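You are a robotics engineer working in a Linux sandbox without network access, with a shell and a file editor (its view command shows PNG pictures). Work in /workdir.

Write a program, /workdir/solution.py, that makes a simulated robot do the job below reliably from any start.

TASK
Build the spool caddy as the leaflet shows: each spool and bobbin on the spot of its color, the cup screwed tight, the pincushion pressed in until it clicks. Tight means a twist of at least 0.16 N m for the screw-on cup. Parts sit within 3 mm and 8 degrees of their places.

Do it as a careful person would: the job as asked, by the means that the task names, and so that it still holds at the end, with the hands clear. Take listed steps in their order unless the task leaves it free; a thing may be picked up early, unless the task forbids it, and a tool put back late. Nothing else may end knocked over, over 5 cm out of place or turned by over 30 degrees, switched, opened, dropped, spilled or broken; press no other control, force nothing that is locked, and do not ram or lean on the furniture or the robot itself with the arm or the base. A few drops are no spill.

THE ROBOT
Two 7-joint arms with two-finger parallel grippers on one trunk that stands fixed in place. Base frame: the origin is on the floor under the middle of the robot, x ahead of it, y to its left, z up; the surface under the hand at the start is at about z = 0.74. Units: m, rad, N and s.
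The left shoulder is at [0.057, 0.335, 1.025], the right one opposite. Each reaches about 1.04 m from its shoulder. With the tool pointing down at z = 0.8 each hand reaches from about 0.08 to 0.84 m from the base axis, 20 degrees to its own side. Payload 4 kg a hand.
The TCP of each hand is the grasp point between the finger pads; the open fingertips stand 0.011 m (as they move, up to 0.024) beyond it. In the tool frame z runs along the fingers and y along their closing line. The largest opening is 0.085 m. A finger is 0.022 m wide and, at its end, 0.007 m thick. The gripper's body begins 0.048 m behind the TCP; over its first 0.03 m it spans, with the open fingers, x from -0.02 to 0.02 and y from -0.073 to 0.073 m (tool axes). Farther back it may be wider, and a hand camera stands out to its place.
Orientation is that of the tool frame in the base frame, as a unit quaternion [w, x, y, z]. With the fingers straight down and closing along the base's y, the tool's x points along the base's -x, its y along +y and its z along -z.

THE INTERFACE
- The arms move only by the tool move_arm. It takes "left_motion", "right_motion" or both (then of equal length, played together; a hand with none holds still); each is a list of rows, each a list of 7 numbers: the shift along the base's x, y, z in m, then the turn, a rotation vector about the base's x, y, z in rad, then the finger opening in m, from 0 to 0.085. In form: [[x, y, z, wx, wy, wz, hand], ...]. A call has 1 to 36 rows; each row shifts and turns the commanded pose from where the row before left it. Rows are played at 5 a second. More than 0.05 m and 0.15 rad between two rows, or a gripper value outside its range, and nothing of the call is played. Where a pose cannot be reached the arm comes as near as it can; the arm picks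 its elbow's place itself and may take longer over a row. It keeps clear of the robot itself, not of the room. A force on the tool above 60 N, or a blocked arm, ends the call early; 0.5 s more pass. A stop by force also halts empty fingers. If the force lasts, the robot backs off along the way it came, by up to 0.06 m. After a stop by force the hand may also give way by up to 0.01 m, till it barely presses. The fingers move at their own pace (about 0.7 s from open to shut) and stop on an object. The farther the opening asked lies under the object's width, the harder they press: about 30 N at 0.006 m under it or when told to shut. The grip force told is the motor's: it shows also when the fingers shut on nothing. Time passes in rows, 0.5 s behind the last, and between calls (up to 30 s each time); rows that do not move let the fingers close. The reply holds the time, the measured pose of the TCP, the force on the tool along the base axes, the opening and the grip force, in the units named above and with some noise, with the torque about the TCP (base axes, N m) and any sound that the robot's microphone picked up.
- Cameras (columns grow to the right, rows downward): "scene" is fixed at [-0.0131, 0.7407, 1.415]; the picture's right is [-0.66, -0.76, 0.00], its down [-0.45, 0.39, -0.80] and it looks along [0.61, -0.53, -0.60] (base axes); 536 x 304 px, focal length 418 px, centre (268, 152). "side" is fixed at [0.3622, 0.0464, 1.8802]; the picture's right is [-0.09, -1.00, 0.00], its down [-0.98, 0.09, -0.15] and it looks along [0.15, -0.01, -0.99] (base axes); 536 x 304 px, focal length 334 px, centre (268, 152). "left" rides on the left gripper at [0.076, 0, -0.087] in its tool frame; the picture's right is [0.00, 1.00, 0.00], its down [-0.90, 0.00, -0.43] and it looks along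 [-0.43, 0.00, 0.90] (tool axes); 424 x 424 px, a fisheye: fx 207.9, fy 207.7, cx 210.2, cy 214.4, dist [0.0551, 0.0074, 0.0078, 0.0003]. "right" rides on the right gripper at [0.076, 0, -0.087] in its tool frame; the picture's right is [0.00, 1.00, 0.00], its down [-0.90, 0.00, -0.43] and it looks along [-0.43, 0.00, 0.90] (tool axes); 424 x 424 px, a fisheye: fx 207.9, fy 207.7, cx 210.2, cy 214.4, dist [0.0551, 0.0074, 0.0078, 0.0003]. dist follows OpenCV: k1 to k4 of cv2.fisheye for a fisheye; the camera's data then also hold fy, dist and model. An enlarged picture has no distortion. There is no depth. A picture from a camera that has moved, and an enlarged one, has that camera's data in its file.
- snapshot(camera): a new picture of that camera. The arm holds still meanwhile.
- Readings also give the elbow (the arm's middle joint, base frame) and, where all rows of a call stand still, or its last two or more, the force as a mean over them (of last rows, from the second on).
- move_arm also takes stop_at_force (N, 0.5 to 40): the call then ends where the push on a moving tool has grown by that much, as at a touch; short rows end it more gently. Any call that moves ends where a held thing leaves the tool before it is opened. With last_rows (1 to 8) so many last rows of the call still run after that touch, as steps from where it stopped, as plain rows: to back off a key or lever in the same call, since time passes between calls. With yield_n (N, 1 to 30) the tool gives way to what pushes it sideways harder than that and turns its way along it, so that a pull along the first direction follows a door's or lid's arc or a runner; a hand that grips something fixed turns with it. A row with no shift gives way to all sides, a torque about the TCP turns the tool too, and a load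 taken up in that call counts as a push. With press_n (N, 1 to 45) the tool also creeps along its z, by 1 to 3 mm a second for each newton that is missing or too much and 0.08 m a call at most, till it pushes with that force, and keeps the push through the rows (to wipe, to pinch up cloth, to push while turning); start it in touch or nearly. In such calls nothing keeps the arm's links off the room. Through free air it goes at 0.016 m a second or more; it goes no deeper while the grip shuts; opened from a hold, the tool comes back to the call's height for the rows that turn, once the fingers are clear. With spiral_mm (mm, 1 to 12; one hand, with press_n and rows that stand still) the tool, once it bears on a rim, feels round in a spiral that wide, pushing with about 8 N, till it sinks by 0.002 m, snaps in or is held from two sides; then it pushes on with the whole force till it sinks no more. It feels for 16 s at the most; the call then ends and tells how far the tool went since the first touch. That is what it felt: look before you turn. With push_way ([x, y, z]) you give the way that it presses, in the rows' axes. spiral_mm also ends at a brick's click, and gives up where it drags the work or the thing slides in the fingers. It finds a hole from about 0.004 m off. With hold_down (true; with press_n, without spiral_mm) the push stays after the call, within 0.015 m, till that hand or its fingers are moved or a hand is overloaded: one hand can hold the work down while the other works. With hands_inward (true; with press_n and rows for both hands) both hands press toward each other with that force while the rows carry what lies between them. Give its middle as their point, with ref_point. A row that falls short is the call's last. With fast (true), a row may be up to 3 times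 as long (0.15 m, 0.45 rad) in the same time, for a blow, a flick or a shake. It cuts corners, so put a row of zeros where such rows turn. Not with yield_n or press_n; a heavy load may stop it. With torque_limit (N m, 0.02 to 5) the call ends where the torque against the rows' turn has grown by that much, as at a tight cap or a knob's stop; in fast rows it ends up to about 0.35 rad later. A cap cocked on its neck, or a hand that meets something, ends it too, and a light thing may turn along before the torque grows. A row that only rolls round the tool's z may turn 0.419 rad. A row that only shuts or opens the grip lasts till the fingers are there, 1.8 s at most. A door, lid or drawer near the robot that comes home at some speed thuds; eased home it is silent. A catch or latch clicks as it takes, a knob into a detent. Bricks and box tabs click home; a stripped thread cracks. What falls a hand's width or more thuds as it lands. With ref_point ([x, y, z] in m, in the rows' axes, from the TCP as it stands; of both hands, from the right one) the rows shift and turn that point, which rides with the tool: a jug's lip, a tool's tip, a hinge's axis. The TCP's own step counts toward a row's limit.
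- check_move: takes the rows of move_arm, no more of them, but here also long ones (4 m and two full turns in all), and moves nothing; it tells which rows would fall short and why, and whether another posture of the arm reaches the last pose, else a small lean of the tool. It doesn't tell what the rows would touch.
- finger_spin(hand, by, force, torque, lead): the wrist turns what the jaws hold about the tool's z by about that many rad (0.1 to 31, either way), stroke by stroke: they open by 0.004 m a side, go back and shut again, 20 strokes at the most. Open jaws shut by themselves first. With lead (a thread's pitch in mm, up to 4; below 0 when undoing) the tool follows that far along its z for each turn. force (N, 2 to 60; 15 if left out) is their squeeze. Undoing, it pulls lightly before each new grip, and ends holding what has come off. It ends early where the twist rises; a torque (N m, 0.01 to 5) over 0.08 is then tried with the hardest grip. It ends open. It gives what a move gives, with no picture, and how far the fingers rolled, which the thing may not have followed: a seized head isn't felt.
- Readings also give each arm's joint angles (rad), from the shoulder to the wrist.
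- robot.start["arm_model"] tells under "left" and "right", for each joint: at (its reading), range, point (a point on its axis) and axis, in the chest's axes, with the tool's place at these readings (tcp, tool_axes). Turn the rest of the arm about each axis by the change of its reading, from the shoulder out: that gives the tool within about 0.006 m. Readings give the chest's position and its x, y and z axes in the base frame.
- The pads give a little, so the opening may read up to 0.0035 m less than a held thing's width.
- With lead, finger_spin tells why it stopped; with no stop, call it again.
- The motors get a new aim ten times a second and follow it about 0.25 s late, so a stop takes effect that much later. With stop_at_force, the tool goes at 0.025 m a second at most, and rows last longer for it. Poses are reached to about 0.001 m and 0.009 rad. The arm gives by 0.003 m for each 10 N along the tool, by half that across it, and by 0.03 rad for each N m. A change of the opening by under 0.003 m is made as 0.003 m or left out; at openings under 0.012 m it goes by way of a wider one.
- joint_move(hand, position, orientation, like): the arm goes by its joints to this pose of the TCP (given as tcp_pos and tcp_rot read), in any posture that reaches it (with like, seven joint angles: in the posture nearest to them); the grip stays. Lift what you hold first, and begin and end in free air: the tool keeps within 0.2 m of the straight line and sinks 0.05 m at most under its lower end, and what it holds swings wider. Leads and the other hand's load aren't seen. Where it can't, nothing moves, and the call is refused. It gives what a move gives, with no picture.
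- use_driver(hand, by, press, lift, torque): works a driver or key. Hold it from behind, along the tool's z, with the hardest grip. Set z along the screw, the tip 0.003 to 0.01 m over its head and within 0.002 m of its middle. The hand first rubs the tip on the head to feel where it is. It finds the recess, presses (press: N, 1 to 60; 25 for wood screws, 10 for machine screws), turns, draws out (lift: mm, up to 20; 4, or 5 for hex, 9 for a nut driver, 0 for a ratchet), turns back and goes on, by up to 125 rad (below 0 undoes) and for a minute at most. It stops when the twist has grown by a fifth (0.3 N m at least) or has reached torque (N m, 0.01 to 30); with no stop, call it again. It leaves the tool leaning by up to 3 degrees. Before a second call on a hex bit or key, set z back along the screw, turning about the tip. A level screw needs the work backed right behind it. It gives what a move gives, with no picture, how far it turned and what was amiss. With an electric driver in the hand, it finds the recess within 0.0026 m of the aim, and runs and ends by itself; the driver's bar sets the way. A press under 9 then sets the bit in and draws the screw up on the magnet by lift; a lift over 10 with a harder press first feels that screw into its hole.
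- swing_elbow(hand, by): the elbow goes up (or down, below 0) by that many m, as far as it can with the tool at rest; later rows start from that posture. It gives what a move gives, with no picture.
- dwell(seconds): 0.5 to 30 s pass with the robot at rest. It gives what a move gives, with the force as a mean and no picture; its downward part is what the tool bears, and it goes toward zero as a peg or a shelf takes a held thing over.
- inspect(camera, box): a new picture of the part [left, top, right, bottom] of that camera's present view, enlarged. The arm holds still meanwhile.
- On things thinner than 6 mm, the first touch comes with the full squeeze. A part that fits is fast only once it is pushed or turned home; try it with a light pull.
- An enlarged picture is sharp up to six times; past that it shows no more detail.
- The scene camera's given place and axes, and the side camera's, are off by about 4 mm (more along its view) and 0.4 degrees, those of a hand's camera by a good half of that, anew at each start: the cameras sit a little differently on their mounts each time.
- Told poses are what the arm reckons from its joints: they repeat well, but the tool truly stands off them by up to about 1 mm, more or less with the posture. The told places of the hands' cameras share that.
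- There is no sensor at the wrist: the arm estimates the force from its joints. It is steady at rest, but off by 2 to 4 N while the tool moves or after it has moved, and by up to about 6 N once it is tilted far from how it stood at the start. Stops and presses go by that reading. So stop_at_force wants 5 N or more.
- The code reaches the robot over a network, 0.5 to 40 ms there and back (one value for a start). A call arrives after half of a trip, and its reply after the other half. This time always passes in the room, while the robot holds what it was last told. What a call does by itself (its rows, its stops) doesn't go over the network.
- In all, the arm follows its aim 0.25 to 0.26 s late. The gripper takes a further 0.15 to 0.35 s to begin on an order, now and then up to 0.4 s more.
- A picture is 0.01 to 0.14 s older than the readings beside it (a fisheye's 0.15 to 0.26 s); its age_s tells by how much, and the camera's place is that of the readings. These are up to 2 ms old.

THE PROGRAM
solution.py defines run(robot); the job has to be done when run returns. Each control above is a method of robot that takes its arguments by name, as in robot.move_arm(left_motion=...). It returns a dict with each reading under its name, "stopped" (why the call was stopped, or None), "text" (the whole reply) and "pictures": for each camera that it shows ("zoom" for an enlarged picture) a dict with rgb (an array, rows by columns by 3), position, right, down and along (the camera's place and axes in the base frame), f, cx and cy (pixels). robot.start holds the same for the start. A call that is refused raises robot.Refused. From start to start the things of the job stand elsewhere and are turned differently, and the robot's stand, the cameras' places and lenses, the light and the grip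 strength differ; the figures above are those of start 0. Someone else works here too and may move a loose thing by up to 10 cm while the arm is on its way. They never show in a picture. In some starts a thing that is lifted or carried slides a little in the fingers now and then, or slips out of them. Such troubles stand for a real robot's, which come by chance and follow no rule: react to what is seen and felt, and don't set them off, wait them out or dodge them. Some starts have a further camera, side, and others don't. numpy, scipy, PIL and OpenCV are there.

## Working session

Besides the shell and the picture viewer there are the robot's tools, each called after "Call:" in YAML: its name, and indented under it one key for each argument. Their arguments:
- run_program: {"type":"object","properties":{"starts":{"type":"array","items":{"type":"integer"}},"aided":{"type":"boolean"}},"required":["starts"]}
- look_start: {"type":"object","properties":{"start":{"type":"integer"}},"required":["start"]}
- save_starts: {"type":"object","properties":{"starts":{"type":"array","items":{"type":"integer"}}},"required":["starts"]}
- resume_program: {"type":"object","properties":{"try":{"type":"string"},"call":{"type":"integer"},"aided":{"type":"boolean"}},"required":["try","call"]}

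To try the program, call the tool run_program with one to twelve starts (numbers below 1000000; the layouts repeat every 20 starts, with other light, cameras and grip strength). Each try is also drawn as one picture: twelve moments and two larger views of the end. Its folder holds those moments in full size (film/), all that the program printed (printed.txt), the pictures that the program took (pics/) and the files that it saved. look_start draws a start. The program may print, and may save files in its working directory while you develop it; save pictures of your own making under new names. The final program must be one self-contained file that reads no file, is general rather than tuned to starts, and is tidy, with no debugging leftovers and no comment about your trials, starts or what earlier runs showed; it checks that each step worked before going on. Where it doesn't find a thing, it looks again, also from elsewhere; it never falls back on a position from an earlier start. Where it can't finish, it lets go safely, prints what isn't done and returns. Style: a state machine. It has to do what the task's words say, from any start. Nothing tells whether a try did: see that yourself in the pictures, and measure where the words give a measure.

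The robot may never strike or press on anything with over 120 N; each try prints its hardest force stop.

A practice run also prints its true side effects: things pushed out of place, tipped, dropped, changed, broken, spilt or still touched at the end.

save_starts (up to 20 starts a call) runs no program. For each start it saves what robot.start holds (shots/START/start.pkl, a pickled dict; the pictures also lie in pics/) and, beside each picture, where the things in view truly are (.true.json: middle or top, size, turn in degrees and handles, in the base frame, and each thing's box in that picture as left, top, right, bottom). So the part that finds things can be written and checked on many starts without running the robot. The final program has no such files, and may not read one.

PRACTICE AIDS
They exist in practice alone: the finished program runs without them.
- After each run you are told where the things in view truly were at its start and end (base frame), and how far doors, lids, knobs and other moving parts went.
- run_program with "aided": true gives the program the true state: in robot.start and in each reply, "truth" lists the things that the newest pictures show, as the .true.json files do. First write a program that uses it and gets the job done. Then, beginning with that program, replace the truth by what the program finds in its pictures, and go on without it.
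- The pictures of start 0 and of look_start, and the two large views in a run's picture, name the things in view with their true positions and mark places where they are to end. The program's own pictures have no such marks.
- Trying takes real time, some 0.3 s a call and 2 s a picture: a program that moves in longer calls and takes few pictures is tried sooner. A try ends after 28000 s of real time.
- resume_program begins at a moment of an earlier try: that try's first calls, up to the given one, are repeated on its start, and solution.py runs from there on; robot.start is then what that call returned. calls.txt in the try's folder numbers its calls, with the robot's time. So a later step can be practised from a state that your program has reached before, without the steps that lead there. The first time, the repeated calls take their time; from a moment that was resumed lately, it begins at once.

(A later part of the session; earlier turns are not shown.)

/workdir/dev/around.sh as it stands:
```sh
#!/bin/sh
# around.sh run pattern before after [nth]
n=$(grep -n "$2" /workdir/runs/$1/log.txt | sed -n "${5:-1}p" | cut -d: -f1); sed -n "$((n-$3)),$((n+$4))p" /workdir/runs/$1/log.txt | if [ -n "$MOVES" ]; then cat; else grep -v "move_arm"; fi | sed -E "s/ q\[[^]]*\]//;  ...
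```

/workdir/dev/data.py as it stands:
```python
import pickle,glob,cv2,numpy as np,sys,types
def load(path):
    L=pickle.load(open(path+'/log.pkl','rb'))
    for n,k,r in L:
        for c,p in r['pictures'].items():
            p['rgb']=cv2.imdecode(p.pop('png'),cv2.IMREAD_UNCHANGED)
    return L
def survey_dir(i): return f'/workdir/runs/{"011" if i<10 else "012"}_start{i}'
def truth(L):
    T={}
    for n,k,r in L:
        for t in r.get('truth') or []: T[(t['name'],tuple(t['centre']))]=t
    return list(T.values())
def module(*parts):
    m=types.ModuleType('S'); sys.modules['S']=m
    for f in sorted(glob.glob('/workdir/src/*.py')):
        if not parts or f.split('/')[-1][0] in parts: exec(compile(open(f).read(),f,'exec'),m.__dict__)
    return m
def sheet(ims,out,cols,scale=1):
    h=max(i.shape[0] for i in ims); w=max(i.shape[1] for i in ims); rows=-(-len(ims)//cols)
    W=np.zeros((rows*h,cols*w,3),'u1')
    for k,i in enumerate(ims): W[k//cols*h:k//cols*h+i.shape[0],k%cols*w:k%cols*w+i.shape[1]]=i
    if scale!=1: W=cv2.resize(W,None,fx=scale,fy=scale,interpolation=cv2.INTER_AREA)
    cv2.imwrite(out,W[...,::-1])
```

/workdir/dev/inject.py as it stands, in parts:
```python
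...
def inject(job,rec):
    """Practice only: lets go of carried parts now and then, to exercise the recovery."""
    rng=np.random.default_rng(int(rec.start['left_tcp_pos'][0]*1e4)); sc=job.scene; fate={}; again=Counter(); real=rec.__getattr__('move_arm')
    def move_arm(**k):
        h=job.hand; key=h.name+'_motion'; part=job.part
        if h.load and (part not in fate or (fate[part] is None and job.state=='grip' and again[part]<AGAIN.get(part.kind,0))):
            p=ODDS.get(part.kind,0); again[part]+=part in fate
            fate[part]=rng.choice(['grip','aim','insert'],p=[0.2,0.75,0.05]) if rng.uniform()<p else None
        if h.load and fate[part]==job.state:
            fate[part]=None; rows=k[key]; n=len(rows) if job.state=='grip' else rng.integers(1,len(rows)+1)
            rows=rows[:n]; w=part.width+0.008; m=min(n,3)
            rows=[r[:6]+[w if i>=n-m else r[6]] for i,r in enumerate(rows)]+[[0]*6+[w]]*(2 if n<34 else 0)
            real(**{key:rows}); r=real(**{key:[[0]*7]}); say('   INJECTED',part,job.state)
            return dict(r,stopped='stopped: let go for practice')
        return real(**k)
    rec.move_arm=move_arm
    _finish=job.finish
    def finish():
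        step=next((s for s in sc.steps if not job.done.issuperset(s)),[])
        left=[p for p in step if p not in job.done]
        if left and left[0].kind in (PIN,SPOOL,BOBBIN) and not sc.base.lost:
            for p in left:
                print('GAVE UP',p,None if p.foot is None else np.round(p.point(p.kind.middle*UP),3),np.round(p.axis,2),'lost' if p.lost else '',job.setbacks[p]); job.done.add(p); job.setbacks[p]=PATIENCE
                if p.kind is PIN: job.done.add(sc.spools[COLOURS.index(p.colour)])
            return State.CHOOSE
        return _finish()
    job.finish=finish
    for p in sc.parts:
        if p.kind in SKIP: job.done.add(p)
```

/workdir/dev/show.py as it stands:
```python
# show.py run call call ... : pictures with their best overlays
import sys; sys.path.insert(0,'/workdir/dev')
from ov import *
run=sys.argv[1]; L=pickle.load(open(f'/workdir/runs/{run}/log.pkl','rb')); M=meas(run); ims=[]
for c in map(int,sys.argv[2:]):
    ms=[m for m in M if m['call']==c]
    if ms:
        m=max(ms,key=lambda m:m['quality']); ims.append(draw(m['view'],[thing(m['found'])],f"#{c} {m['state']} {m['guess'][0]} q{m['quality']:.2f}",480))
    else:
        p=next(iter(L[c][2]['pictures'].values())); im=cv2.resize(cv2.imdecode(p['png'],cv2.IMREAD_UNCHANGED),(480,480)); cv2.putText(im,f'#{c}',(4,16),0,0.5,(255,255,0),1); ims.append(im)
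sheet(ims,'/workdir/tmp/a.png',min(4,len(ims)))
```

```bash
cd /workdir; for s in 107 110 101 113; do r=runs/025_start$s/log.txt; echo $r; awk '/== screw/{f=1} /== choose/{f=0} f' $r | grep "move_arm" | tail -19 | head -17| sed -E "s/ q\[[^]]*\]//; s/move_arm //; s/stopped in row ([0-9]+) \([a-z]+ hand\): .*/S\1 /; s/\{[^}]*\}//; s/ t=.*Tz/ /; s/ op[0-9.]* g([0-9]+)\.[0-9]/g\1/; s/#[0-9]+ [lr] //" | tr -s ' ' | tr '\n' '|'; echo; grep -E "FOUND|plan pinc|plan cup|INJ|^!!|== nudge|== set_down" $r | cut -c1-130; done
```

```text
runs/025_start107/log.txt
 n=20 -0.08g0 | n=1 -0.09g31 | n=20 0.0g32 S19 | n=3 0.01g32 | n=1 0.06g0 | n=20 0.15g0 | n=1 0.15g32 | n=20 -0.29g32 S5 | n=3 0.38g32 | n=1 0.15g0 | n=1 0.12g32 | n=17 -0.43g33 S2 | n=3 0.58g32 | n=1 -0.16g0 | n=1 -0.1g32 | n=3 0.51g32 | n=1 -0.09g0 |
   plan cup right [0.761, -0.32, 0.777, 1.067, 0.4] lean 0.00  
   plan pincushion left [0.767, 0.23, 0.776, -0.742, 0.25] lean 0.00  
   INJECTED pincushion aim
!! aim (pincushion): the left arm stopped: let go for practice
   FOUND pincushion [0.771, 0.215, 0.761] [0.0, 0.0, 1.0] False
   plan pincushion left [0.77, 0.215, 0.776, 0.29, 0.25] lean 0.00  
   INJECTED pincushion aim
!! aim (pincushion): the left arm stopped: let go for practice
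   FOUND pincushion [0.697, 0.24, 0.765] [-0.1, 0.98, 0.17] False
   plan pincushion left [0.697, 0.242, 0.779, -1.464, 0.4] lean 1.40  
   INJECTED pincushion aim
!! aim (pincushion): the left arm stopped: let go for practice
   FOUND pincushion [0.714, 0.279, 0.756] [-0.03, -0.06, -1.0] False
   plan pincushion left [0.713, 0.28, 0.769, 2.324, -0.3] lean 3.07  
== set_down pincushion left load z=0.8467 tilt=2.86
   FOUND pincushion [0.624, -0.109, 0.766] [-0.7, -0.62, 0.35] False
   plan pincushion right [0.624, -0.109, 0.776, 0.726, -0.0] lean 1.21  
== set_down pincushion right load z=0.9744 tilt=-0.85
   FOUND pincushion [0.573, -0.166, 0.765] [0.95, -0.16, 0.28] False
   plan pincushion right [0.575, -0.166, 0.778, -0.165, -0.3] lean 1.29  
!! approach (pincushion): the pincushion does not show where it was expected
   FOUND pincushion [0.566, -0.167, 0.756] [-0.04, -0.0, -1.0] False
   plan pincushion left [0.561, -0.168, 0.769, -2.875, -0.6] lean 3.10  
== set_down pincushion left load z=0.8471 tilt=2.56
   FOUND pincushion [0.624, -0.106, 0.766] [0.81, 0.48, 0.34] False
   plan pincushion right [0.624, -0.106, 0.776, 0.538, -0.0] lean 1.22  
!! The caddy is built.
runs/025_start110/log.txt
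 n=1 0.01g0 | n=18 -0.56g0 | n=1 -0.56g32 | n=18 -0.33g33 S7 | n=3 -0.19g32 | n=1 -0.06g0 | n=1 -0.06g32 | n=12 -0.17g32 | n=1 0.08g0 | n=18 -0.37g0 | n=1 -0.29g32 | n=18 -0.76g32 S6 | n=3 0.17g32 | n=1 -0.52g0 | n=1 -0.44g32 | n=3 0.16g32 | n=1 -0.35g0 |
   plan cup right [0.697, -0.307, 0.777, 1.39, 0.4] lean 0.00  
!! grip (cup): the fingers did not close on the cup
   FOUND cup [0.741, -0.252, 0.761] [0.0, 0.0, 1.0] False
   plan cup right [0.74, -0.255, 0.777, 1.163, 0.4] lean 0.00  
   plan pincushion left [0.804, 0.467, 0.776, -0.42, 0.4] lean 0.00  
   INJECTED pincushion grip
!! grip (pincushion): the left arm stopped: let go for practice
   FOUND pincushion [0.799, 0.458, 0.761] [0.0, 0.0, 1.0] False
   plan pincushion left [0.797, 0.459, 0.776, -0.428, 0.4] lean 0.00  
   INJECTED pincushion aim
!! aim (pincushion): the left arm stopped: let go for practice
   FOUND pincushion [0.631, 0.241, 0.765] [-0.63, -0.76, 0.18] False
   plan pincushion left [0.614, 0.3, 0.766, 0.484, -0.25] lean 1.39  [ 0.039 -0.074 -0.   ]
== nudge pincushion left
   FOUND pincushion [0.658, 0.182, 0.765] [-0.85, -0.42, 0.33] False
   plan pincushion right [0.656, 0.181, 0.779, 0.458, 0.4] lean 1.24  
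!! The blue spool is no longer where it was.
   FOUND blue spool [0.76, 0.116, 0.756] [-0.96, 0.29, -0.0] False
== nudge blue spool left
   FOUND blue spool [0.792, 0.115, 0.755] [-0.97, 0.25, 0.0] False
== nudge blue spool left
   FOUND blue spool [0.74, 0.156, 0.755] [-0.95, 0.32, 0.0] False
== set_down blue spool left load z=0.8250 tilt=1.67
   FOUND blue spool [0.585, -0.146, 0.763] [0.0, 0.0, 1.0] False
== set_down blue spool right load z=0.8108 tilt=-0.00
   FOUND blue spool [0.595, -0.14, 0.763] [0.0, 0.0, 1.0] False
== set_down blue spool right load z=0.8107 tilt=0.01
   FOUND blue spool [0.595, -0.14, 0.763] [0.0, 0.0, 1.0] False
== set_down blue spool right load z=0.8107 tilt=0.00
   FOUND blue spool [0.596, -0.14, 0.763] [0.0, 0.0, 1.0] False
== set_down blue spool right load z=0.8104 tilt=0.00
   FOUND blue spool [0.595, -0.14, 0.763] [0.0, 0.0, 1.0] False
== set_down blue spool right load z=0.8110 tilt=0.00
   FOUND blue spool [0.595, -0.14, 0.763] [0.0, 0.0, 1.0] False
== set_down blue spool right load z=0.8108 tilt=0.00
   FOUND blue spool [0.595, -0.14, 0.763] [0.0, 0.0, 1.0] False
== set_down blue spool right load z=0.8106 tilt=0.01
!! GAVE UP blue spool [ 0.595 -0.14   0.763] [-0.01 -0.    1.  ] lost 10
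   plan pincushion right [0.656, 0.181, 0.779, 0.458, 0.4] lean 1.24  
   INJECTED pincushion aim
!! aim (pincushion): the right arm stopped: let go for practice
   FOUND pincushion [0.668, 0.183, 0.755] [-0.09, 0.02, -1.0] False
   plan pincushion left [0.666, 0.178, 0.769, -2.037, -0.6] lean 3.05  
== set_down pincushion left load z=0.8462 tilt=2.52
   FOUND pincushion [0.451, -0.039, 0.765] [0.56, 0.8, 0.22] False
   plan pincushion left [0.453, -0.036, 0.778, 0.955, -0.5] lean 1.34  
!! The caddy is built.
runs/025_start101/log.txt
 n=34 -0.04g0 | n=1 -0.06g34 | n=34 -0.11g33 | n=1 -0.1g0 | n=34 0.1g0 | n=1 0.08g34 | n=34 -0.29g34 S34 | n=3 0.05g34 | n=1 -0.13g0 | n=34 0.02g0 | n=1 0.04g34 | n=34 -0.25g34 S2 | n=3 0.5g33 | n=1 -0.01g0 | n=1 -0.04g34 | n=3 0.57g35 | n=1 -0.08g0 |
!! aim (column): the left arm stopped in row 8 (left hand): the held thing left the tool
   FOUND column [0.55, 0.149, 0.757] [-0.18, 0.98, 0.0] False
== nudge column left
   FOUND column [0.538, 0.212, 0.756] [-0.15, 0.99, -0.0] False
   plan cup right [0.876, -0.23, 0.777, 0.574, 0.55] lean 0.00  
   plan pincushion left [0.741, 0.548, 0.776, -0.291, 0.25] lean 0.00  
   INJECTED pincushion insert
!! insert (pincushion): the left arm stopped: let go for practice
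   FOUND pincushion [0.445, 0.15, 0.761] [0.0, 0.0, 1.0] False
   plan pincushion left [0.446, 0.15, 0.775, -0.437, -0.2] lean 0.00  
   INJECTED pincushion aim
!! aim (pincushion): the left arm stopped: let go for practice
   FOUND pincushion [0.512, 0.156, 0.761] [0.0, 0.0, 1.0] False
   plan pincushion left [0.512, 0.155, 0.775, 1.582, 0.12] lean 0.00  
   INJECTED pincushion aim
!! aim (pincushion): the left arm stopped: let go for practice
   FOUND pincushion [0.528, 0.212, 0.765] [0.51, -0.82, 0.26] False
   plan pincushion left [0.529, 0.21, 0.778, -1.015, -0.3] lean 1.31  
!! approach (pincushion): the pincushion does not show where it was expected
   FOUND pincushion [0.528, 0.218, 0.756] [0.01, -0.06, -1.0] False
   plan pincushion right [0.522, 0.219, 0.769, 2.966, -0.6] lean 3.08  
== set_down pincushion right load z=0.8460 tilt=2.55
   FOUND pincushion [0.463, 0.173, 0.765] [-0.87, 0.47, 0.17] False
   plan pincushion right [0.457, 0.176, 0.778, 2.642, -0.6] lean 1.40  
!! approach (pincushion): the pincushion does not show where it was expected
   FOUND pincushion [0.458, 0.17, 0.765] [-0.62, 0.71, 0.34] False
   plan pincushion right [0.457, 0.171, 0.778, 2.284, -0.3] lean 1.23  
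!! The caddy is built.
runs/025_start113/log.txt
 n=35 0.05g30 | n=1 0.06g0 | n=35 -0.01g0 | n=1 0.0g30 | n=35 -0.2g30 S18 | n=3 0.14g30 | n=1 0.04g0 | n=1 0.06g30 | n=18 -0.23g30 S2 | n=3 0.29g30 | n=1 -0.02g0 | n=1 -0.02g30 | n=3 0.68g31 | n=1 0.07g0 | n=1 0.06g30 | n=3 0.63g30 | n=1 0.03g0 |
   plan cup right [0.775, -0.445, 0.776, -0.459, 0.25] lean 0.00  
   plan pincushion left [0.636, 0.132, 0.774, -0.482, 0.0] lean 0.00  
   INJECTED pincushion grip
!! grip (pincushion): the left arm stopped: let go for practice
   FOUND pincushion [0.633, 0.136, 0.761] [0.0, 0.0, 1.0] False
   plan pincushion left [0.633, 0.136, 0.774, -0.627, 0.0] lean 0.00  
   INJECTED pincushion aim
!! aim (pincushion): the left arm stopped: let go for practice
   FOUND pincushion [0.436, 0.278, 0.766] [0.67, -0.71, 0.22] False
   plan pincushion right [0.44, 0.273, 0.779, 2.331, 0.6] lean 1.35  
   INJECTED pincushion aim
!! aim (pincushion): the right arm stopped: let go for practice
   FOUND pincushion [0.481, 0.198, 0.761] [0.0, 0.0, 1.0] False
   plan pincushion right [0.481, 0.198, 0.774, -0.002, 0.0] lean 0.00  
!! The caddy is built.
```

```bash
cd /workdir; MOVES=1 dev/around.sh 025_start110 "== nudge pincushion" 22 32 | cut -c1-150; cat dev/tr.py
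```

```text
  #257 l n=1  t=529.2 p[0.6667, 0.1464, 0.9676] F[-0.3, -1.1, 0.5] Tz0.03 op0.062 g0.0  
  #258 l n=6  t=531.0 p[0.6669, 0.1468, 1.0378] F[0.7, -0.9, 1.3] Tz-0.08 op0.062 g0.0  
== choose pincushion left
== seek pincushion left
  #259 l n=15  t=535.1 p[0.6737, 0.2091, 0.9517] F[0.1, 0.1, 0.1] Tz-0.05 op0.0851 g0.1  
  #260 snapshot 'left'}
  #261 l n=18  t=539.3 p[0.6114, 0.1732, 0.9513] F[-0.1, -0.8, 0.2] Tz0.18 op0.0851 g0.0  
  #262 snapshot 'left'}
  #263 l n=20  t=543.9 p[0.6374, 0.0901, 0.9515] F[-0.1, -2.0, -0.8] Tz-0.01 op0.0851 g0.1  
  #264 snapshot 'left'}
    S pincushion 0.57 [0.637, 0.229, 1.3, 1.571]
  #265 l n=22  t=549.2 p[0.6182, 0.2348, 0.8608] F[0.6, 0.3, -1.7] Tz0.11 op0.0851 g0.1  
  #266 inspect 'left'
    M pincushion q=0.52 d=[-6.9, 13.0, -1.1] at=[0.6491, 0.2495, 0.7585] ax=[-0.852, -0.409, 0.327] dyaw=0.053
    M pincushion q=0.62 d=[-7.6, 14.0, 1.8] at=[0.644, 0.257, 0.7614] ax=[-0.631, -0.753, 0.188] dyaw=0.092
    M pincushion q=0.61 d=[-0.1, 12.8, 0.4] at=[0.6294, 0.2603, 0.76] ax=[0.421, -0.869, 0.26] dyaw=0.059
    M pincushion q=0.50 d=[3.8, 15.3, -0.5] at=[0.6268, 0.2583, 0.7591] ax=[0.507, -0.812, 0.29] dyaw=-0.225
    M pincushion q=0.54 d=[0.8, 3.4, 0.6] at=[0.6179, 0.2321, 0.7602] ax=[0.969, -0.067, 0.24] dyaw=-0.070
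    M pincushion q=0.67 d=[0.0, 0.0, 0.2] at=[0.644, 0.2571, 0.7616] ax=[-0.629, -0.756, 0.18] dyaw=0.003
   FOUND pincushion [0.631, 0.241, 0.765] [-0.63, -0.76, 0.18] False
== choose pincushion left
   plan pincushion left [0.614, 0.3, 0.766, 0.484, -0.25] lean 1.39  [ 0.039 -0.074 -0.   ]
== nudge pincushion left
  #267 l n=9  t=556.4 p[0.6133, 0.3, 0.8359] F[0.3, -0.3, 0.5] Tz-0.06 op0.0 g23.7  
  #268 l n=3 {'saf': 8} t=560.0 p[0.6137, 0.2999, 0.7665] F[-0.2, -0.7, 0.2] Tz-0.06 op0.0 g23.3  
  #269 l n=3 {'saf': 8} t=564.0 p[0.6527, 0.2252, 0.7665] F[0.1, 0.0, -0.9] Tz0.08 op0.0 g23.4  
  #270 l n=2  t=565.0 p[0.6505, 0.2297, 0.7664] F[0.3, -1.1, -0.8] Tz0.1 op0.0 g23.8  
  #271 l n=6  t=566.9 p[0.6508, 0.23, 0.8367] F[-0.1, -1.2, -0.6] Tz0.05 op0.0 g23.4  
== choose pincushion left
== seek pincushion left
  #272 l n=21  t=571.8 p[0.6839, 0.2032, 0.96] F[0.4, -1.0, -0.7] Tz0.14 op0.0851 g0.0  
  #273 snapshot 'left'}
  #274 l n=12  t=574.8 p[0.665, 0.1899, 0.9605] F[0.1, -0.5, -0.8] Tz0.21 op0.0851 g0.1  
  #275 snapshot 'left'}
  #276 l n=14  t=578.2 p[0.6741, 0.1646, 0.96] F[0.9, -1.0, -0.2] Tz-0.06 op0.0851 g0.0  
  #277 snapshot 'left'}
    S pincushion 0.43 [0.917, 0.159, 1.3, 1.152]
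  #278 l n=20  t=583.0 p[0.8481, 0.1416, 0.8291] F[0.9, -0.3, -0.6] Tz0.07 op0.0851 g0.0  
  #279 inspect 'left'
    M pincushion q=0.72 d=[4.9, 7.5, 0.0] at=[0.9221, 0.167, 0.74] ax=[0.0, 0.0, 1.0] dyaw=0.000
    M pincushion q=0.57 d=[2.5, 2.8, -0.3] at=[0.9114, 0.1438, 0.7593] ax=[0.304, 0.911, 0.28] dyaw=0.096
    M pincushion q=0.65 d=[-5.7, 0.1, 2.2] at=[0.9109, 0.1393, 0.7618] ax=[-0.061, 0.985, 0.163] dyaw=0.093
    M pincushion q=0.61 d=[-5.2, 1.7, 0.3] at=[0.9304, 0.153, 0.7599] ax=[-0.863, 0.436, 0.254] dyaw=-0.049
    M pincushion q=0.56 d=[-6.0, -12.3, -0.2] at=[0.9258, 0.1611, 0.7594] ax=[-0.808, -0.519, 0.281] dyaw=-0.187
    M pincushion q=0.52 d=[-1.0, -10.9, 0.1] at=[0.9243, 0.167, 0.7597] ax=[-0.374, -0.89, 0.263] dyaw=0.021
    M pincushion q=0.56 d=[0.9, 1.0, -0.2] at=[0.9041, 0.1752, 0.7594] ax=[0.636, -0.721, 0.275] dyaw=-0.037
    M pincushion q=0.69 d=[-0.9, 1.4, -1.5] at=[0.8978, 0.1691, 0.7581] ax=[0.866, -0.364, 0.343] dyaw=0.020
    M pincushion q=0.69 d=[-0.0, 2.3, -0.5] at=[0.8969, 0.1623, 0.759] ax=[0.953, -0.075, 0.293] dyaw=-0.051
    M pincushion q=0.53 d=[-5.1, -10.0, -0.7] at=[0.8931, 0.1422, 0.7589] ax=[0.91, 0.284, 0.303] dyaw=-0.063
    M pincushion q=0.50 d=[-1.4, 5.8, 0.4] at=[0.9011, 0.1513, 0.76] ax=[0.8, 0.547, 0.246] dyaw=-0.161
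    M pincushion q=0.75 d=[0.0, 0.0, 0.0] at=[0.9221, 0.167, 0.74] ax=[0.0, 0.0, 1.0] dyaw=0.000
    S pincushion 0.39 [0.949, 0.156, 1.3, 1.309]
  #280 l n=9  t=587.8 p[0.8779, 0.1588, 0.8515] F[0.7, -1.1, 0.4] Tz0.22 op0.0851 g0.1  
  #281 inspect 'left'
    M pincushion q=0.57 d=[-14.4, 10.0, -0.1] at=[0.9141, 0.1631, 0.7595] ax=[0.963, -0.006, 0.27] dyaw=-0.137
# truth history: tr.py run name [from to]
import sys,pickle,numpy as np
L=pickle.load(open('/workdir/runs/'+sys.argv[1]+'/log.pkl','rb')); seen=set(); a,b=map(int,(sys.argv[3:5] or (0,99999)))
for i,(n,k,r) in enumerate(L):
    for t in r.get('truth') or []:
        key=(t['name'],tuple(np.round(np.array(t['centre'])*500)),t.get('tilt'))
        if key not in seen and sys.argv[2] in t['name'] and a<=i<=b: print(i,t['name'],t['centre'],'tilt',t.get('tilt'),'yaw',t.get('yaw'))
        seen.add(key)
```

```bash
cd /workdir; python3 dev/tr.py 025_start110 cushion 240 330; python3 dev/tr.py 025_start110 "block" 0 330;  python3 dev/tr.py 025_start110 "quilting" 200 300; grep -E "S pinc|FOUND|inspect" runs/025_start110/log.txt | sed -n '/#279/,/FOUND/p' | cut -c1-80; python3 dev/show.py 025_start110 262 266 273 275 277 279
```

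```text
254 quilting spool [0.761, 0.115, 0.756] tilt 90 yaw -107.0
  #279 inspect {'camera': 'left', 'box': [150, 119, 278, 247]}
    S pincushion 0.39 [0.949, 0.156, 1.3, 1.309]
  #281 inspect {'camera': 'left', 'box': [154, 131, 272, 249]}
    S pincushion 0.35 [0.9, -0.04, 1.3, 0.656]
  #283 inspect {'camera': 'left', 'box': [163, 145, 263, 245]}
    S pincushion 0.29 [0.66, 0.187, 0.0, -0.025]
  #299 inspect {'camera': 'left', 'box': [148, 119, 278, 249]}
    S pincushion 0.02 [0.586, 0.371, 1.3, 1.623]
    S pincushion 0.36 [0.656, 0.173, 1.3, 0.995]
  #315 inspect {'camera': 'left', 'box': [147, 120, 277, 250]}
   FOUND pincushion [0.658, 0.182, 0.765] [-0.85, -0.42, 0.33] False
```

View /workdir/tmp/a.png

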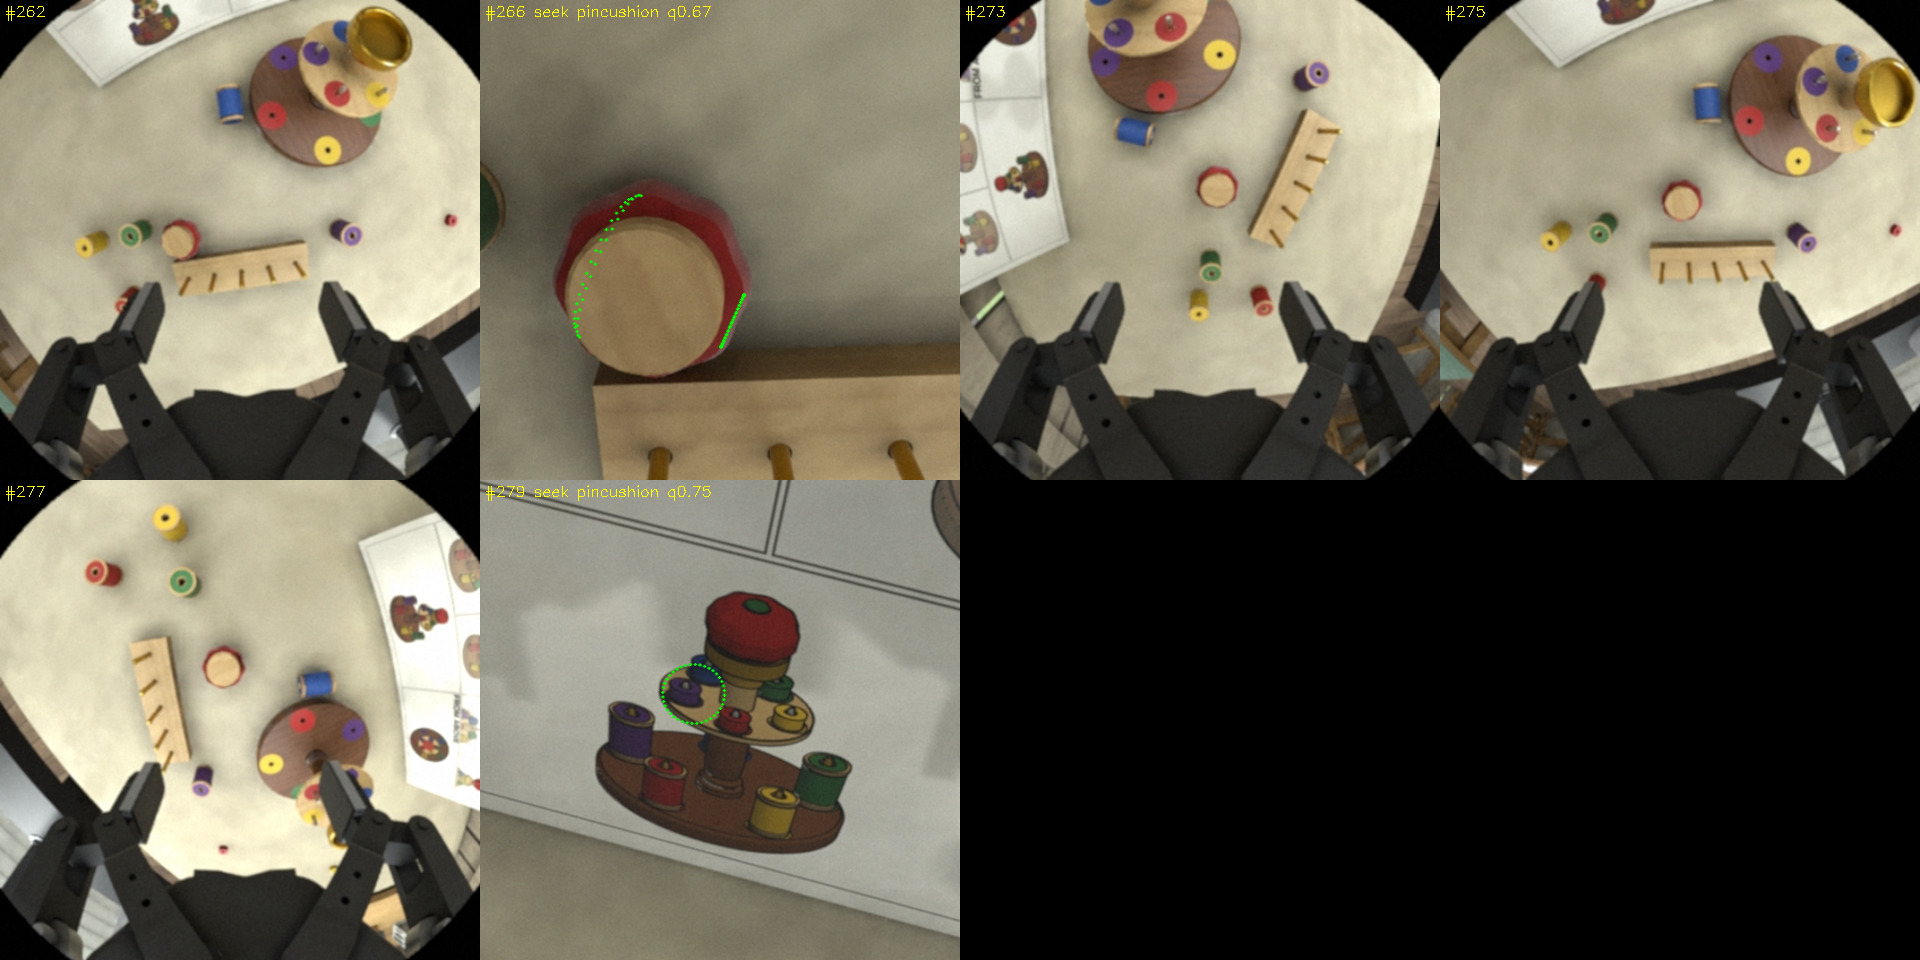

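```bash
cd /workdir; sed -n 1,185p src/c_find.py; sed -n 207,223p src/c_find.py
```

```text
# ---------------------------------------------------------------- finding things by their colours

# hue from and to in degrees, and the strengths at which a paint begins, is full and ends
PAINTS = {
    "red": (-14, 25, 0.2, 0.42, 9), "purple": (40, 80, 0.13, 0.3, 9), "blue": (96, 150, 0.17, 0.3, 9),
    "green": (165, 240, 0.08, 0.2, 9), "yellow": (-100, -72, 0.15, 0.4, 9),
    "wood": (-105, -42, 0.07, 0.16, 0.7), "walnut": (-55, 30, 0.07, 0.16, 0.6),
    "paper": (75, 135, 0.03, 0.09, 0.4),
}
LIKE_ENOUGH, FAINTLY_LIKE = 0.33, 0.2
WHOLE_TABLE = np.array([(0.16, 1.08), (-0.8, 0.83)])


def ramp(x, zero, one):
    return np.clip((x - zero) / (one - zero), 0, 1)


def chroma(rgb):
    logs = np.log(rgb + 4.0)
    return np.stack([logs[..., 0] - logs[..., 1], logs[..., 2] - logs[..., 1]], -1)


def table_tint(views):
    """The colour that the table has for one camera."""
    spread = np.stack(np.meshgrid(np.linspace(0.34, 0.95, 40), np.linspace(-0.55, 0.55, 70), [TABLE]), -1)
    samples = []
    for view in views:
        u, v = view.project(spread.reshape(-1, 3)).round().astype(int).T
        clear = (u > 40) & (u < 384) & (v > 40) & (v < 235)
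        samples.append(view.rgb[v[clear], u[clear]])
    samples = np.concatenate(samples)
    return np.median(chroma(samples[samples.max(1) < 248]), axis=0)


class Painted:
    """A wide picture sorted into paints, with a mask of what is still open to explanation."""

    def __init__(self, view, tint):
        self.view = view
        rgb = cv2.GaussianBlur(view.rgb.astype(np.float32), (0, 0), 0.7)
        colour = chroma(rgb) - tint
        hue, strength = np.degrees(np.arctan2(colour[..., 1], colour[..., 0])), np.hypot(*colour.T).T
        self.paint = {}
        for name, (low, high, begins, full, ends) in PAINTS.items():
            outside = np.abs((hue - (low + high) / 2 + 180) % 360 - 180) - (high - low) / 2
            self.paint[name] = (ramp(outside, 10, 0) * ramp(strength, begins, full)
                                * ramp(strength, 1.3 * ends, ends))
        daylight = rgb[..., 0] / (cv2.medianBlur(view.rgb[..., 0].copy(), 41) + 1.0)
        self.paint["green"] *= ramp(daylight, 1.35, 1.1)
        streaks = cv2.morphologyEx(-colour[..., 1].astype(np.float32), cv2.MORPH_TOPHAT, np.ones((9, 9), np.uint8))
        self.paint["brass"] = ramp(streaks, 0.08, 0.3) * ramp(np.abs(hue + 80), 45, 25)
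        light = rgb[..., 1] / np.median(rgb[60:230, 60:-60, 1])
        self.paint["table"] = ramp(strength, 0.22, 0.12) * ramp(light, 0.4, 0.55)
        black = (light < 0.42) & (strength < 0.35)
        black[:225], black[-1] = False, True
        patches = cv2.connectedComponents(black.astype(np.uint8))[1]
        hand = cv2.dilate((patches == patches[-1, 0]).astype(np.uint8), np.ones((7, 7), np.uint8))
        self.open = (hand == 0) & (cv2.erode(light, np.ones((3, 3), np.uint8)) > 0.08)
        self.open[0] = self.open[330:] = self.open[:, [0, -1]] = False

    def cover(self, points):
        """Takes the outline of these points out of further searches."""
        if ((points - self.view.place) @ self.view.axes[:, 2]).min() > 0:
            hull = cv2.convexHull(self.view.project(points).round().astype(np.int32))
            self.open &= cv2.fillConvexPoly(np.zeros(self.open.shape, np.uint8), hull, 1) == 0

    def sums(self, paint, points):
        """How much of a paint lies at the points, and what share of them is in view."""
        u, v = np.moveaxis(self.view.project(points).round().astype(int), -1, 0)
        u, v = np.clip(u, 0, self.open.shape[1] - 1), np.clip(v, 0, self.open.shape[0] - 1)
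        seen = self.open[v, u]
        return np.array([(self.paint[paint][v, u] * seen).mean(-1), seen.mean(-1)])


def rectangle(half_x, half_y, count=8):
    along = np.linspace(-0.95, 0.95, count)
    sides = [(x, y) for edge in (-1, 1) for step in along for x, y in ((edge, step), (step, edge))]
    return np.array([(x * half_x, y * half_y, 0) for x, y in sides])


def on_leaflet(margin):
    flat = rectangle(0.5 + margin / 0.3, LEAFLET.radius * MM + margin)
    return (0.5 + flat[:, :1]) * LEAFLET_SLOPE + flat * [0, 1, 0]


def flat_pattern(thing):
    """(paint, points that show it, points that do not) in the thing's own frame."""
    kind = thing.kind
    if kind is LEAFLET:
        return [("paper", np.concatenate([on_leaflet(-0.006), on_leaflet(-0.014)]),
                 np.concatenate([on_leaflet(0.006), on_leaflet(0.014)]))]
    if kind is RACK:
        top = RACK.height * MM * UP
        inside = np.concatenate([rectangle(0.087, 0.021), rectangle(0.087, 0.021) + top])
        return [("wood", inside, np.concatenate([rectangle(0.096, 0.031), rectangle(0.096, 0.031) + top]))]
    return [(colour, ring(0.65 * radius, 0, 8, middle), ring(1.4 * radius, 0, 8, middle))
            for colour, (middle, radius) in zip(COLOURS, thing.discs())]


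def paint_of(thing):
    return "brass" if thing.kind is PIN else thing.colour


def solid_pattern(thing, eye, feet, axes):
    """Points inside and just outside the outline that a cylinder has for this eye."""
    radius, low, high = np.array(thing.kind.bulk) * MM
    middle = feet + axes * thing.kind.middle
    sight = unit(middle - eye)
    across = unit(np.cross(sight, axes) + 1e-9)
    angles = (np.arange(14)[:, None] + 0.5) * 2 * np.pi / 14
    out = across[:, None] * np.cos(angles) + np.cross(across, sight)[:, None] * np.sin(angles)
    axes = axes[:, None]
    edge = (axes * np.clip(1.5 * np.sin(angles), -1, 1) * (high - low) / 2
            + radius * unit(out - axes * dot(out, axes)[..., None]))
    middle = middle[:, None]
    return [(paint_of(thing), np.concatenate([middle + 0.55 * edge, middle + 0.85 * edge], 1),
             middle + edge + out * (2 * MM + 0.012 * np.linalg.norm(middle - eye, axis=-1, keepdims=True)))]


def likeness(thing, pictures, guesses, floor=bare_table):
    """How well the pictures show the thing at each guess (x, y, lean, yaw): about 0.7 where it is."""
    feet, axes = stances(thing.kind, guesses, floor)
    totals = 0
    for picture in pictures:
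        if thing.kind.bulk:
            pattern = solid_pattern(thing, picture.view.place, feet, axes)
        else:
            pattern = [(paint, placed(inside, feet, guesses[:, 3]), placed(outside, feet, guesses[:, 3]))
                       for paint, inside, outside in flat_pattern(thing)]
        totals = totals + np.array([[picture.sums(paint, inside), picture.sums(paint, outside),
                                     picture.sums("table", outside)]
                                    for paint, inside, outside in pattern])
    shares = totals[:, :, 0] / (totals[:, :, 1] + 0.08 * len(pictures))
    borne = np.where(floor(guesses[:, :2]) > TABLE, 1, ramp(shares[0, 2], 0.1, 0.45)) if thing.kind.bulk else 1
    return (shares[:, 0] - shares[:, 1]).mean(0) * borne


def grid(*axes):
    return np.stack(np.meshgrid(*axes, indexing="ij"), -1).reshape(-1, len(axes))


def hints(thing, pictures, guesses, floor):
    """The guesses at which a few points show the right paint, and a few points round them do not."""
    kind = thing.kind
    if kind.bulk:
        marks = [(paint_of(thing), ring(0.6 * kind.bulk[0] * MM, 0, 3), 1200)]
    else:
        marks = [(paint, inside[::len(inside) // 4 + 1], keep)
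                 for (paint, inside, _), keep in zip(flat_pattern(thing)[::3], (6000, 1500))]
    for paint, points, keep in marks:
        scores = np.zeros(len(guesses))
        for sign, spread, most in ((1, 0, 10 * keep), (-0.5, 0.045, keep)):
            feet, axes = stances(kind, guesses, floor)
            probes = placed(points + spread * unit(points - points.mean(0)), feet + axes * kind.middle, guesses[:, 3])
            shown, seen = sum(picture.sums(paint, probes) for picture in pictures)
            scores = scores + sign * shown / (seen + 0.08 * len(pictures))
            best = np.argsort(-scores)[:most]
            guesses, scores = guesses[best], scores[best]
    return guesses


def search(thing, pictures, floor=bare_table, leans=(0,), area=WHOLE_TABLE):
    """The likeness and the guess (x, y, lean, yaw) with which the pictures show the thing best."""
    kind = thing.kind
    step = {LEAFLET: 0.012, RACK: 0.012, BASE: 0.012, PIN: 0.003}.get(kind, 0.006)
    yaws = np.arange(-0.4, 0.41, 0.08) if kind is LEAFLET else np.arange(30 if kind in (BASE, DECK) else 15) * np.pi / 15
    guesses = grid(*[np.arange(*span, step) for span in area], leans, [0] if kind.bulk else yaws)
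    guesses = hints(thing, pictures, guesses, floor)
    lying = guesses[guesses[:, 2] > 0][:400]
    guesses = np.vstack([guesses, *[lying + [0, 0, 0, yaw] for yaw in yaws[1:]]])
    nudges = grid(*[[-step, 0, step]] * 2, [0], [-1, 0, 1] * np.diff(yaws[:2]))
    for scale in (0.5, 0.25, 0.12, 0):
        scores = likeness(thing, pictures, guesses, floor)
        best = guesses[np.argsort(-scores)[:12]]
        guesses = (best[:, None] + nudges * scale).reshape(-1, 4)
    return scores.max(), best[0]


def ways_to_lie(thing, guess, floor):
    """The thing as the guess has it, and in all other ways in which it may lie there."""
    kind = thing.kind
    return [replace(supposed(thing, (*guess[:2], lean, guess[3] + i * np.pi / 8), floor), yaw=guess[3])
            for lean in kind.rests for i in range(1 if lean in (0, np.pi) else 8 if kind in TWO_ENDED else 16)]


def find_all(things, pictures):
    """Places things that stand on the table, the surest first. Those that do not show count as lost."""
    for kinds in ((LEAFLET,), (BASE,), (DECK,), (RACK,), (CUSHION, CUP, COLUMN, SPOOL), (BOBBIN,)):
        found = {thing: search(thing, pictures) for thing in things if thing.kind in kinds}
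        while found:
            thing = max(found, key=lambda t: found[t][0])
            score, guess = found.pop(thing)
            thing.foot, thing.lost = None, True
            if likeness(thing, pictures, guess[None])[0] < score - 0.1:
                found[thing] = search(thing, pictures)
            elif score > LIKE_ENOUGH:
                thing.take_place_of(supposed(thing, guess, bare_table))
                thing.lost = False
                for picture in pictures:
                    picture.cover(hull_points(thing))
```

```bash
cd /workdir; cat dev/t_replay.py; cat dev/ov.py
```

```text
# replays the seeks of runs: t_replay.py run...
import sys,time,os; sys.path.insert(0,'/workdir/dev')
from ov import *
def seeks(run):
    L=pickle.load(open(f'/workdir/runs/{run}/log.pkl','rb')); D=pickle.load(open(f'/workdir/runs/{run}/maps.pkl','rb')); M=D['maps']
    def view(c):
        p=dict(next(iter(L[c][2]['pictures'].values()))); p['rgb']=cv2.imdecode(p['png'],cv2.IMREAD_UNCHANGED); return S.View(p,D['mounts'][L[c][1]['camera']])
    for (c0,name,things),(c1,_,after) in zip(M,M[1:]):
        if name!='seek': continue
        sc=S.Scene()
        for t,d in zip(sc.things,things):
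            if d: t.colour,t.foot,t.yaw,t.axis,t.sunk,t.spooled,t.fitted,t.held,t.lost=d[1:]
        t=[t for t in sc.things if t.lost][-1]; t.fitted=False
        calls=[c for c in range(c0+1,c1+1) if L[c][0] in ('snapshot','inspect')]; wide=[c for c in calls if L[c][0]=='snapshot'][:3]
        if len(wide)<3 or t.kind in (S.RACK,S.BASE): continue
        z=[c for c in calls if L[c][0]=='inspect' and c>wide[-1]][:1]
        yield sc,t,[S.Painted(view(c),D['tints'][L[c][1]['camera']]) for c in wide],z and view(z[0]),z
if __name__=='__main__':
  ims=[]
  for run in sys.argv[2:]:
    for sc,t,P,z,c in seeks(run):
        if os.environ.get("K",t.kind.name)!=t.kind.name: continue
        for p in P: sc.cover_all_but(t,p)
        t0=time.time(); score,g=S.search(t,P,sc.floor,t.kind.rests[:2] if t.kind.bulk else (0,),t.foot[:2,None]+[-0.25,0.25]); t1=time.time()
        if not z: print(run,t,'%.2f'%score,g,'no zoom'); continue
        fits=[]
        for s in S.ways_to_lie(t,g,sc.floor):
            try: fits.append(S.measure_standing(z,s,5,0.4,0.1))
            except S.Trouble: pass
        if not fits: print(run,t,'%.2f'%score,g,'out'); continue
        fits.sort(key=lambda m:-m.quality); like=lambda m:S.likeness(t,P,m.thing.as_guess(),sc.floor)[0]
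        b=S.best_of([fits[0],S.measure_standing(z,fits[0].thing,3,0.4)]); other=[m for m in fits if abs(m.thing.axis@b.thing.axis)<0.9]
        print(run[-8:],c,t,'lead %.2f'%score,g[2:],'q%.2f like %.2f lean %.2f'%(b.quality,like(b),b.thing.lean),'| other',' '.join('%.2f/%.2f'%(m.quality,like(m)) for m in other[:3]),'%.0f+%.0fs'%(t1-t0,time.time()-t1),flush=True)
        ims.append(draw(z,[b.thing],f"{run[-8:]} {c} q{b.quality:.2f}",300))
  sheet(ims,f'/workdir/tmp/s{sys.argv[1]}.png',6)
# overlays of logged measurements: ov.py kinds runs... 
import sys,pickle; sys.path.insert(0,'/workdir/dev')
from data import *
S=module(); np.set_printoptions(precision=2,suppress=True,linewidth=200)
KINDS={k.name:k for k in vars(S).values() if isinstance(k,S.Kind)}
def thing(d): return S.Thing(KINDS[d[0]],d[1],d[2],*d[3:7])
def meas(run):
    run='/workdir/runs/'+run; L=pickle.load(open(run+'/log.pkl','rb')); out=[]
    for m in pickle.load(open(run+'/meas.pkl','rb')):
        p=dict(L[m['call']][2]['pictures']['zoom']); p['rgb']=cv2.imdecode(p['png'],cv2.IMREAD_UNCHANGED)
        m['view']=S.View(p,m['mount']); m['run']=run[-12:]; m['reading']=[r for n,k,r in L[:m['call']] if 'left_tcp_pos' in r][-1]; out.append(m)
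    return out
def draw(v,things,text='',size=600):
    im=cv2.resize(v.rgb,(size,size),interpolation=cv2.INTER_CUBIC)
    for t,c in zip(things,[(0,255,0),(255,0,255)]):
        for u in (v.project(t.point(S.contours(t,v.place)[0]))+0.5)*size/v.rgb.shape[0]-0.5: cv2.circle(im,tuple((u*16).astype(int)),14,c,-1,cv2.LINE_AA,4)
    cv2.putText(im,text,(4,16),0,0.5,(255,255,0),1); return im
def again(m): return getattr(S,m['fn'])(m['view'],thing(m['guess']),*m['args'])
if __name__=='__main__':
    ims=[]
    for run in sys.argv[3:]:
        ms=[m for m in meas(run) if m['guess'][0] in sys.argv[1].split(',')][:int(sys.argv[2])]
        for m in ms:
            r=again(m); ims.append(draw(m['view'],[r.thing],f"{m['run']} #{m['call']} {m['state']} q{r.quality:.2f} {(r.thing.foot-m['guess'][2])*1000}",480))
    sheet(ims,'/workdir/tmp/a.png',4)
```

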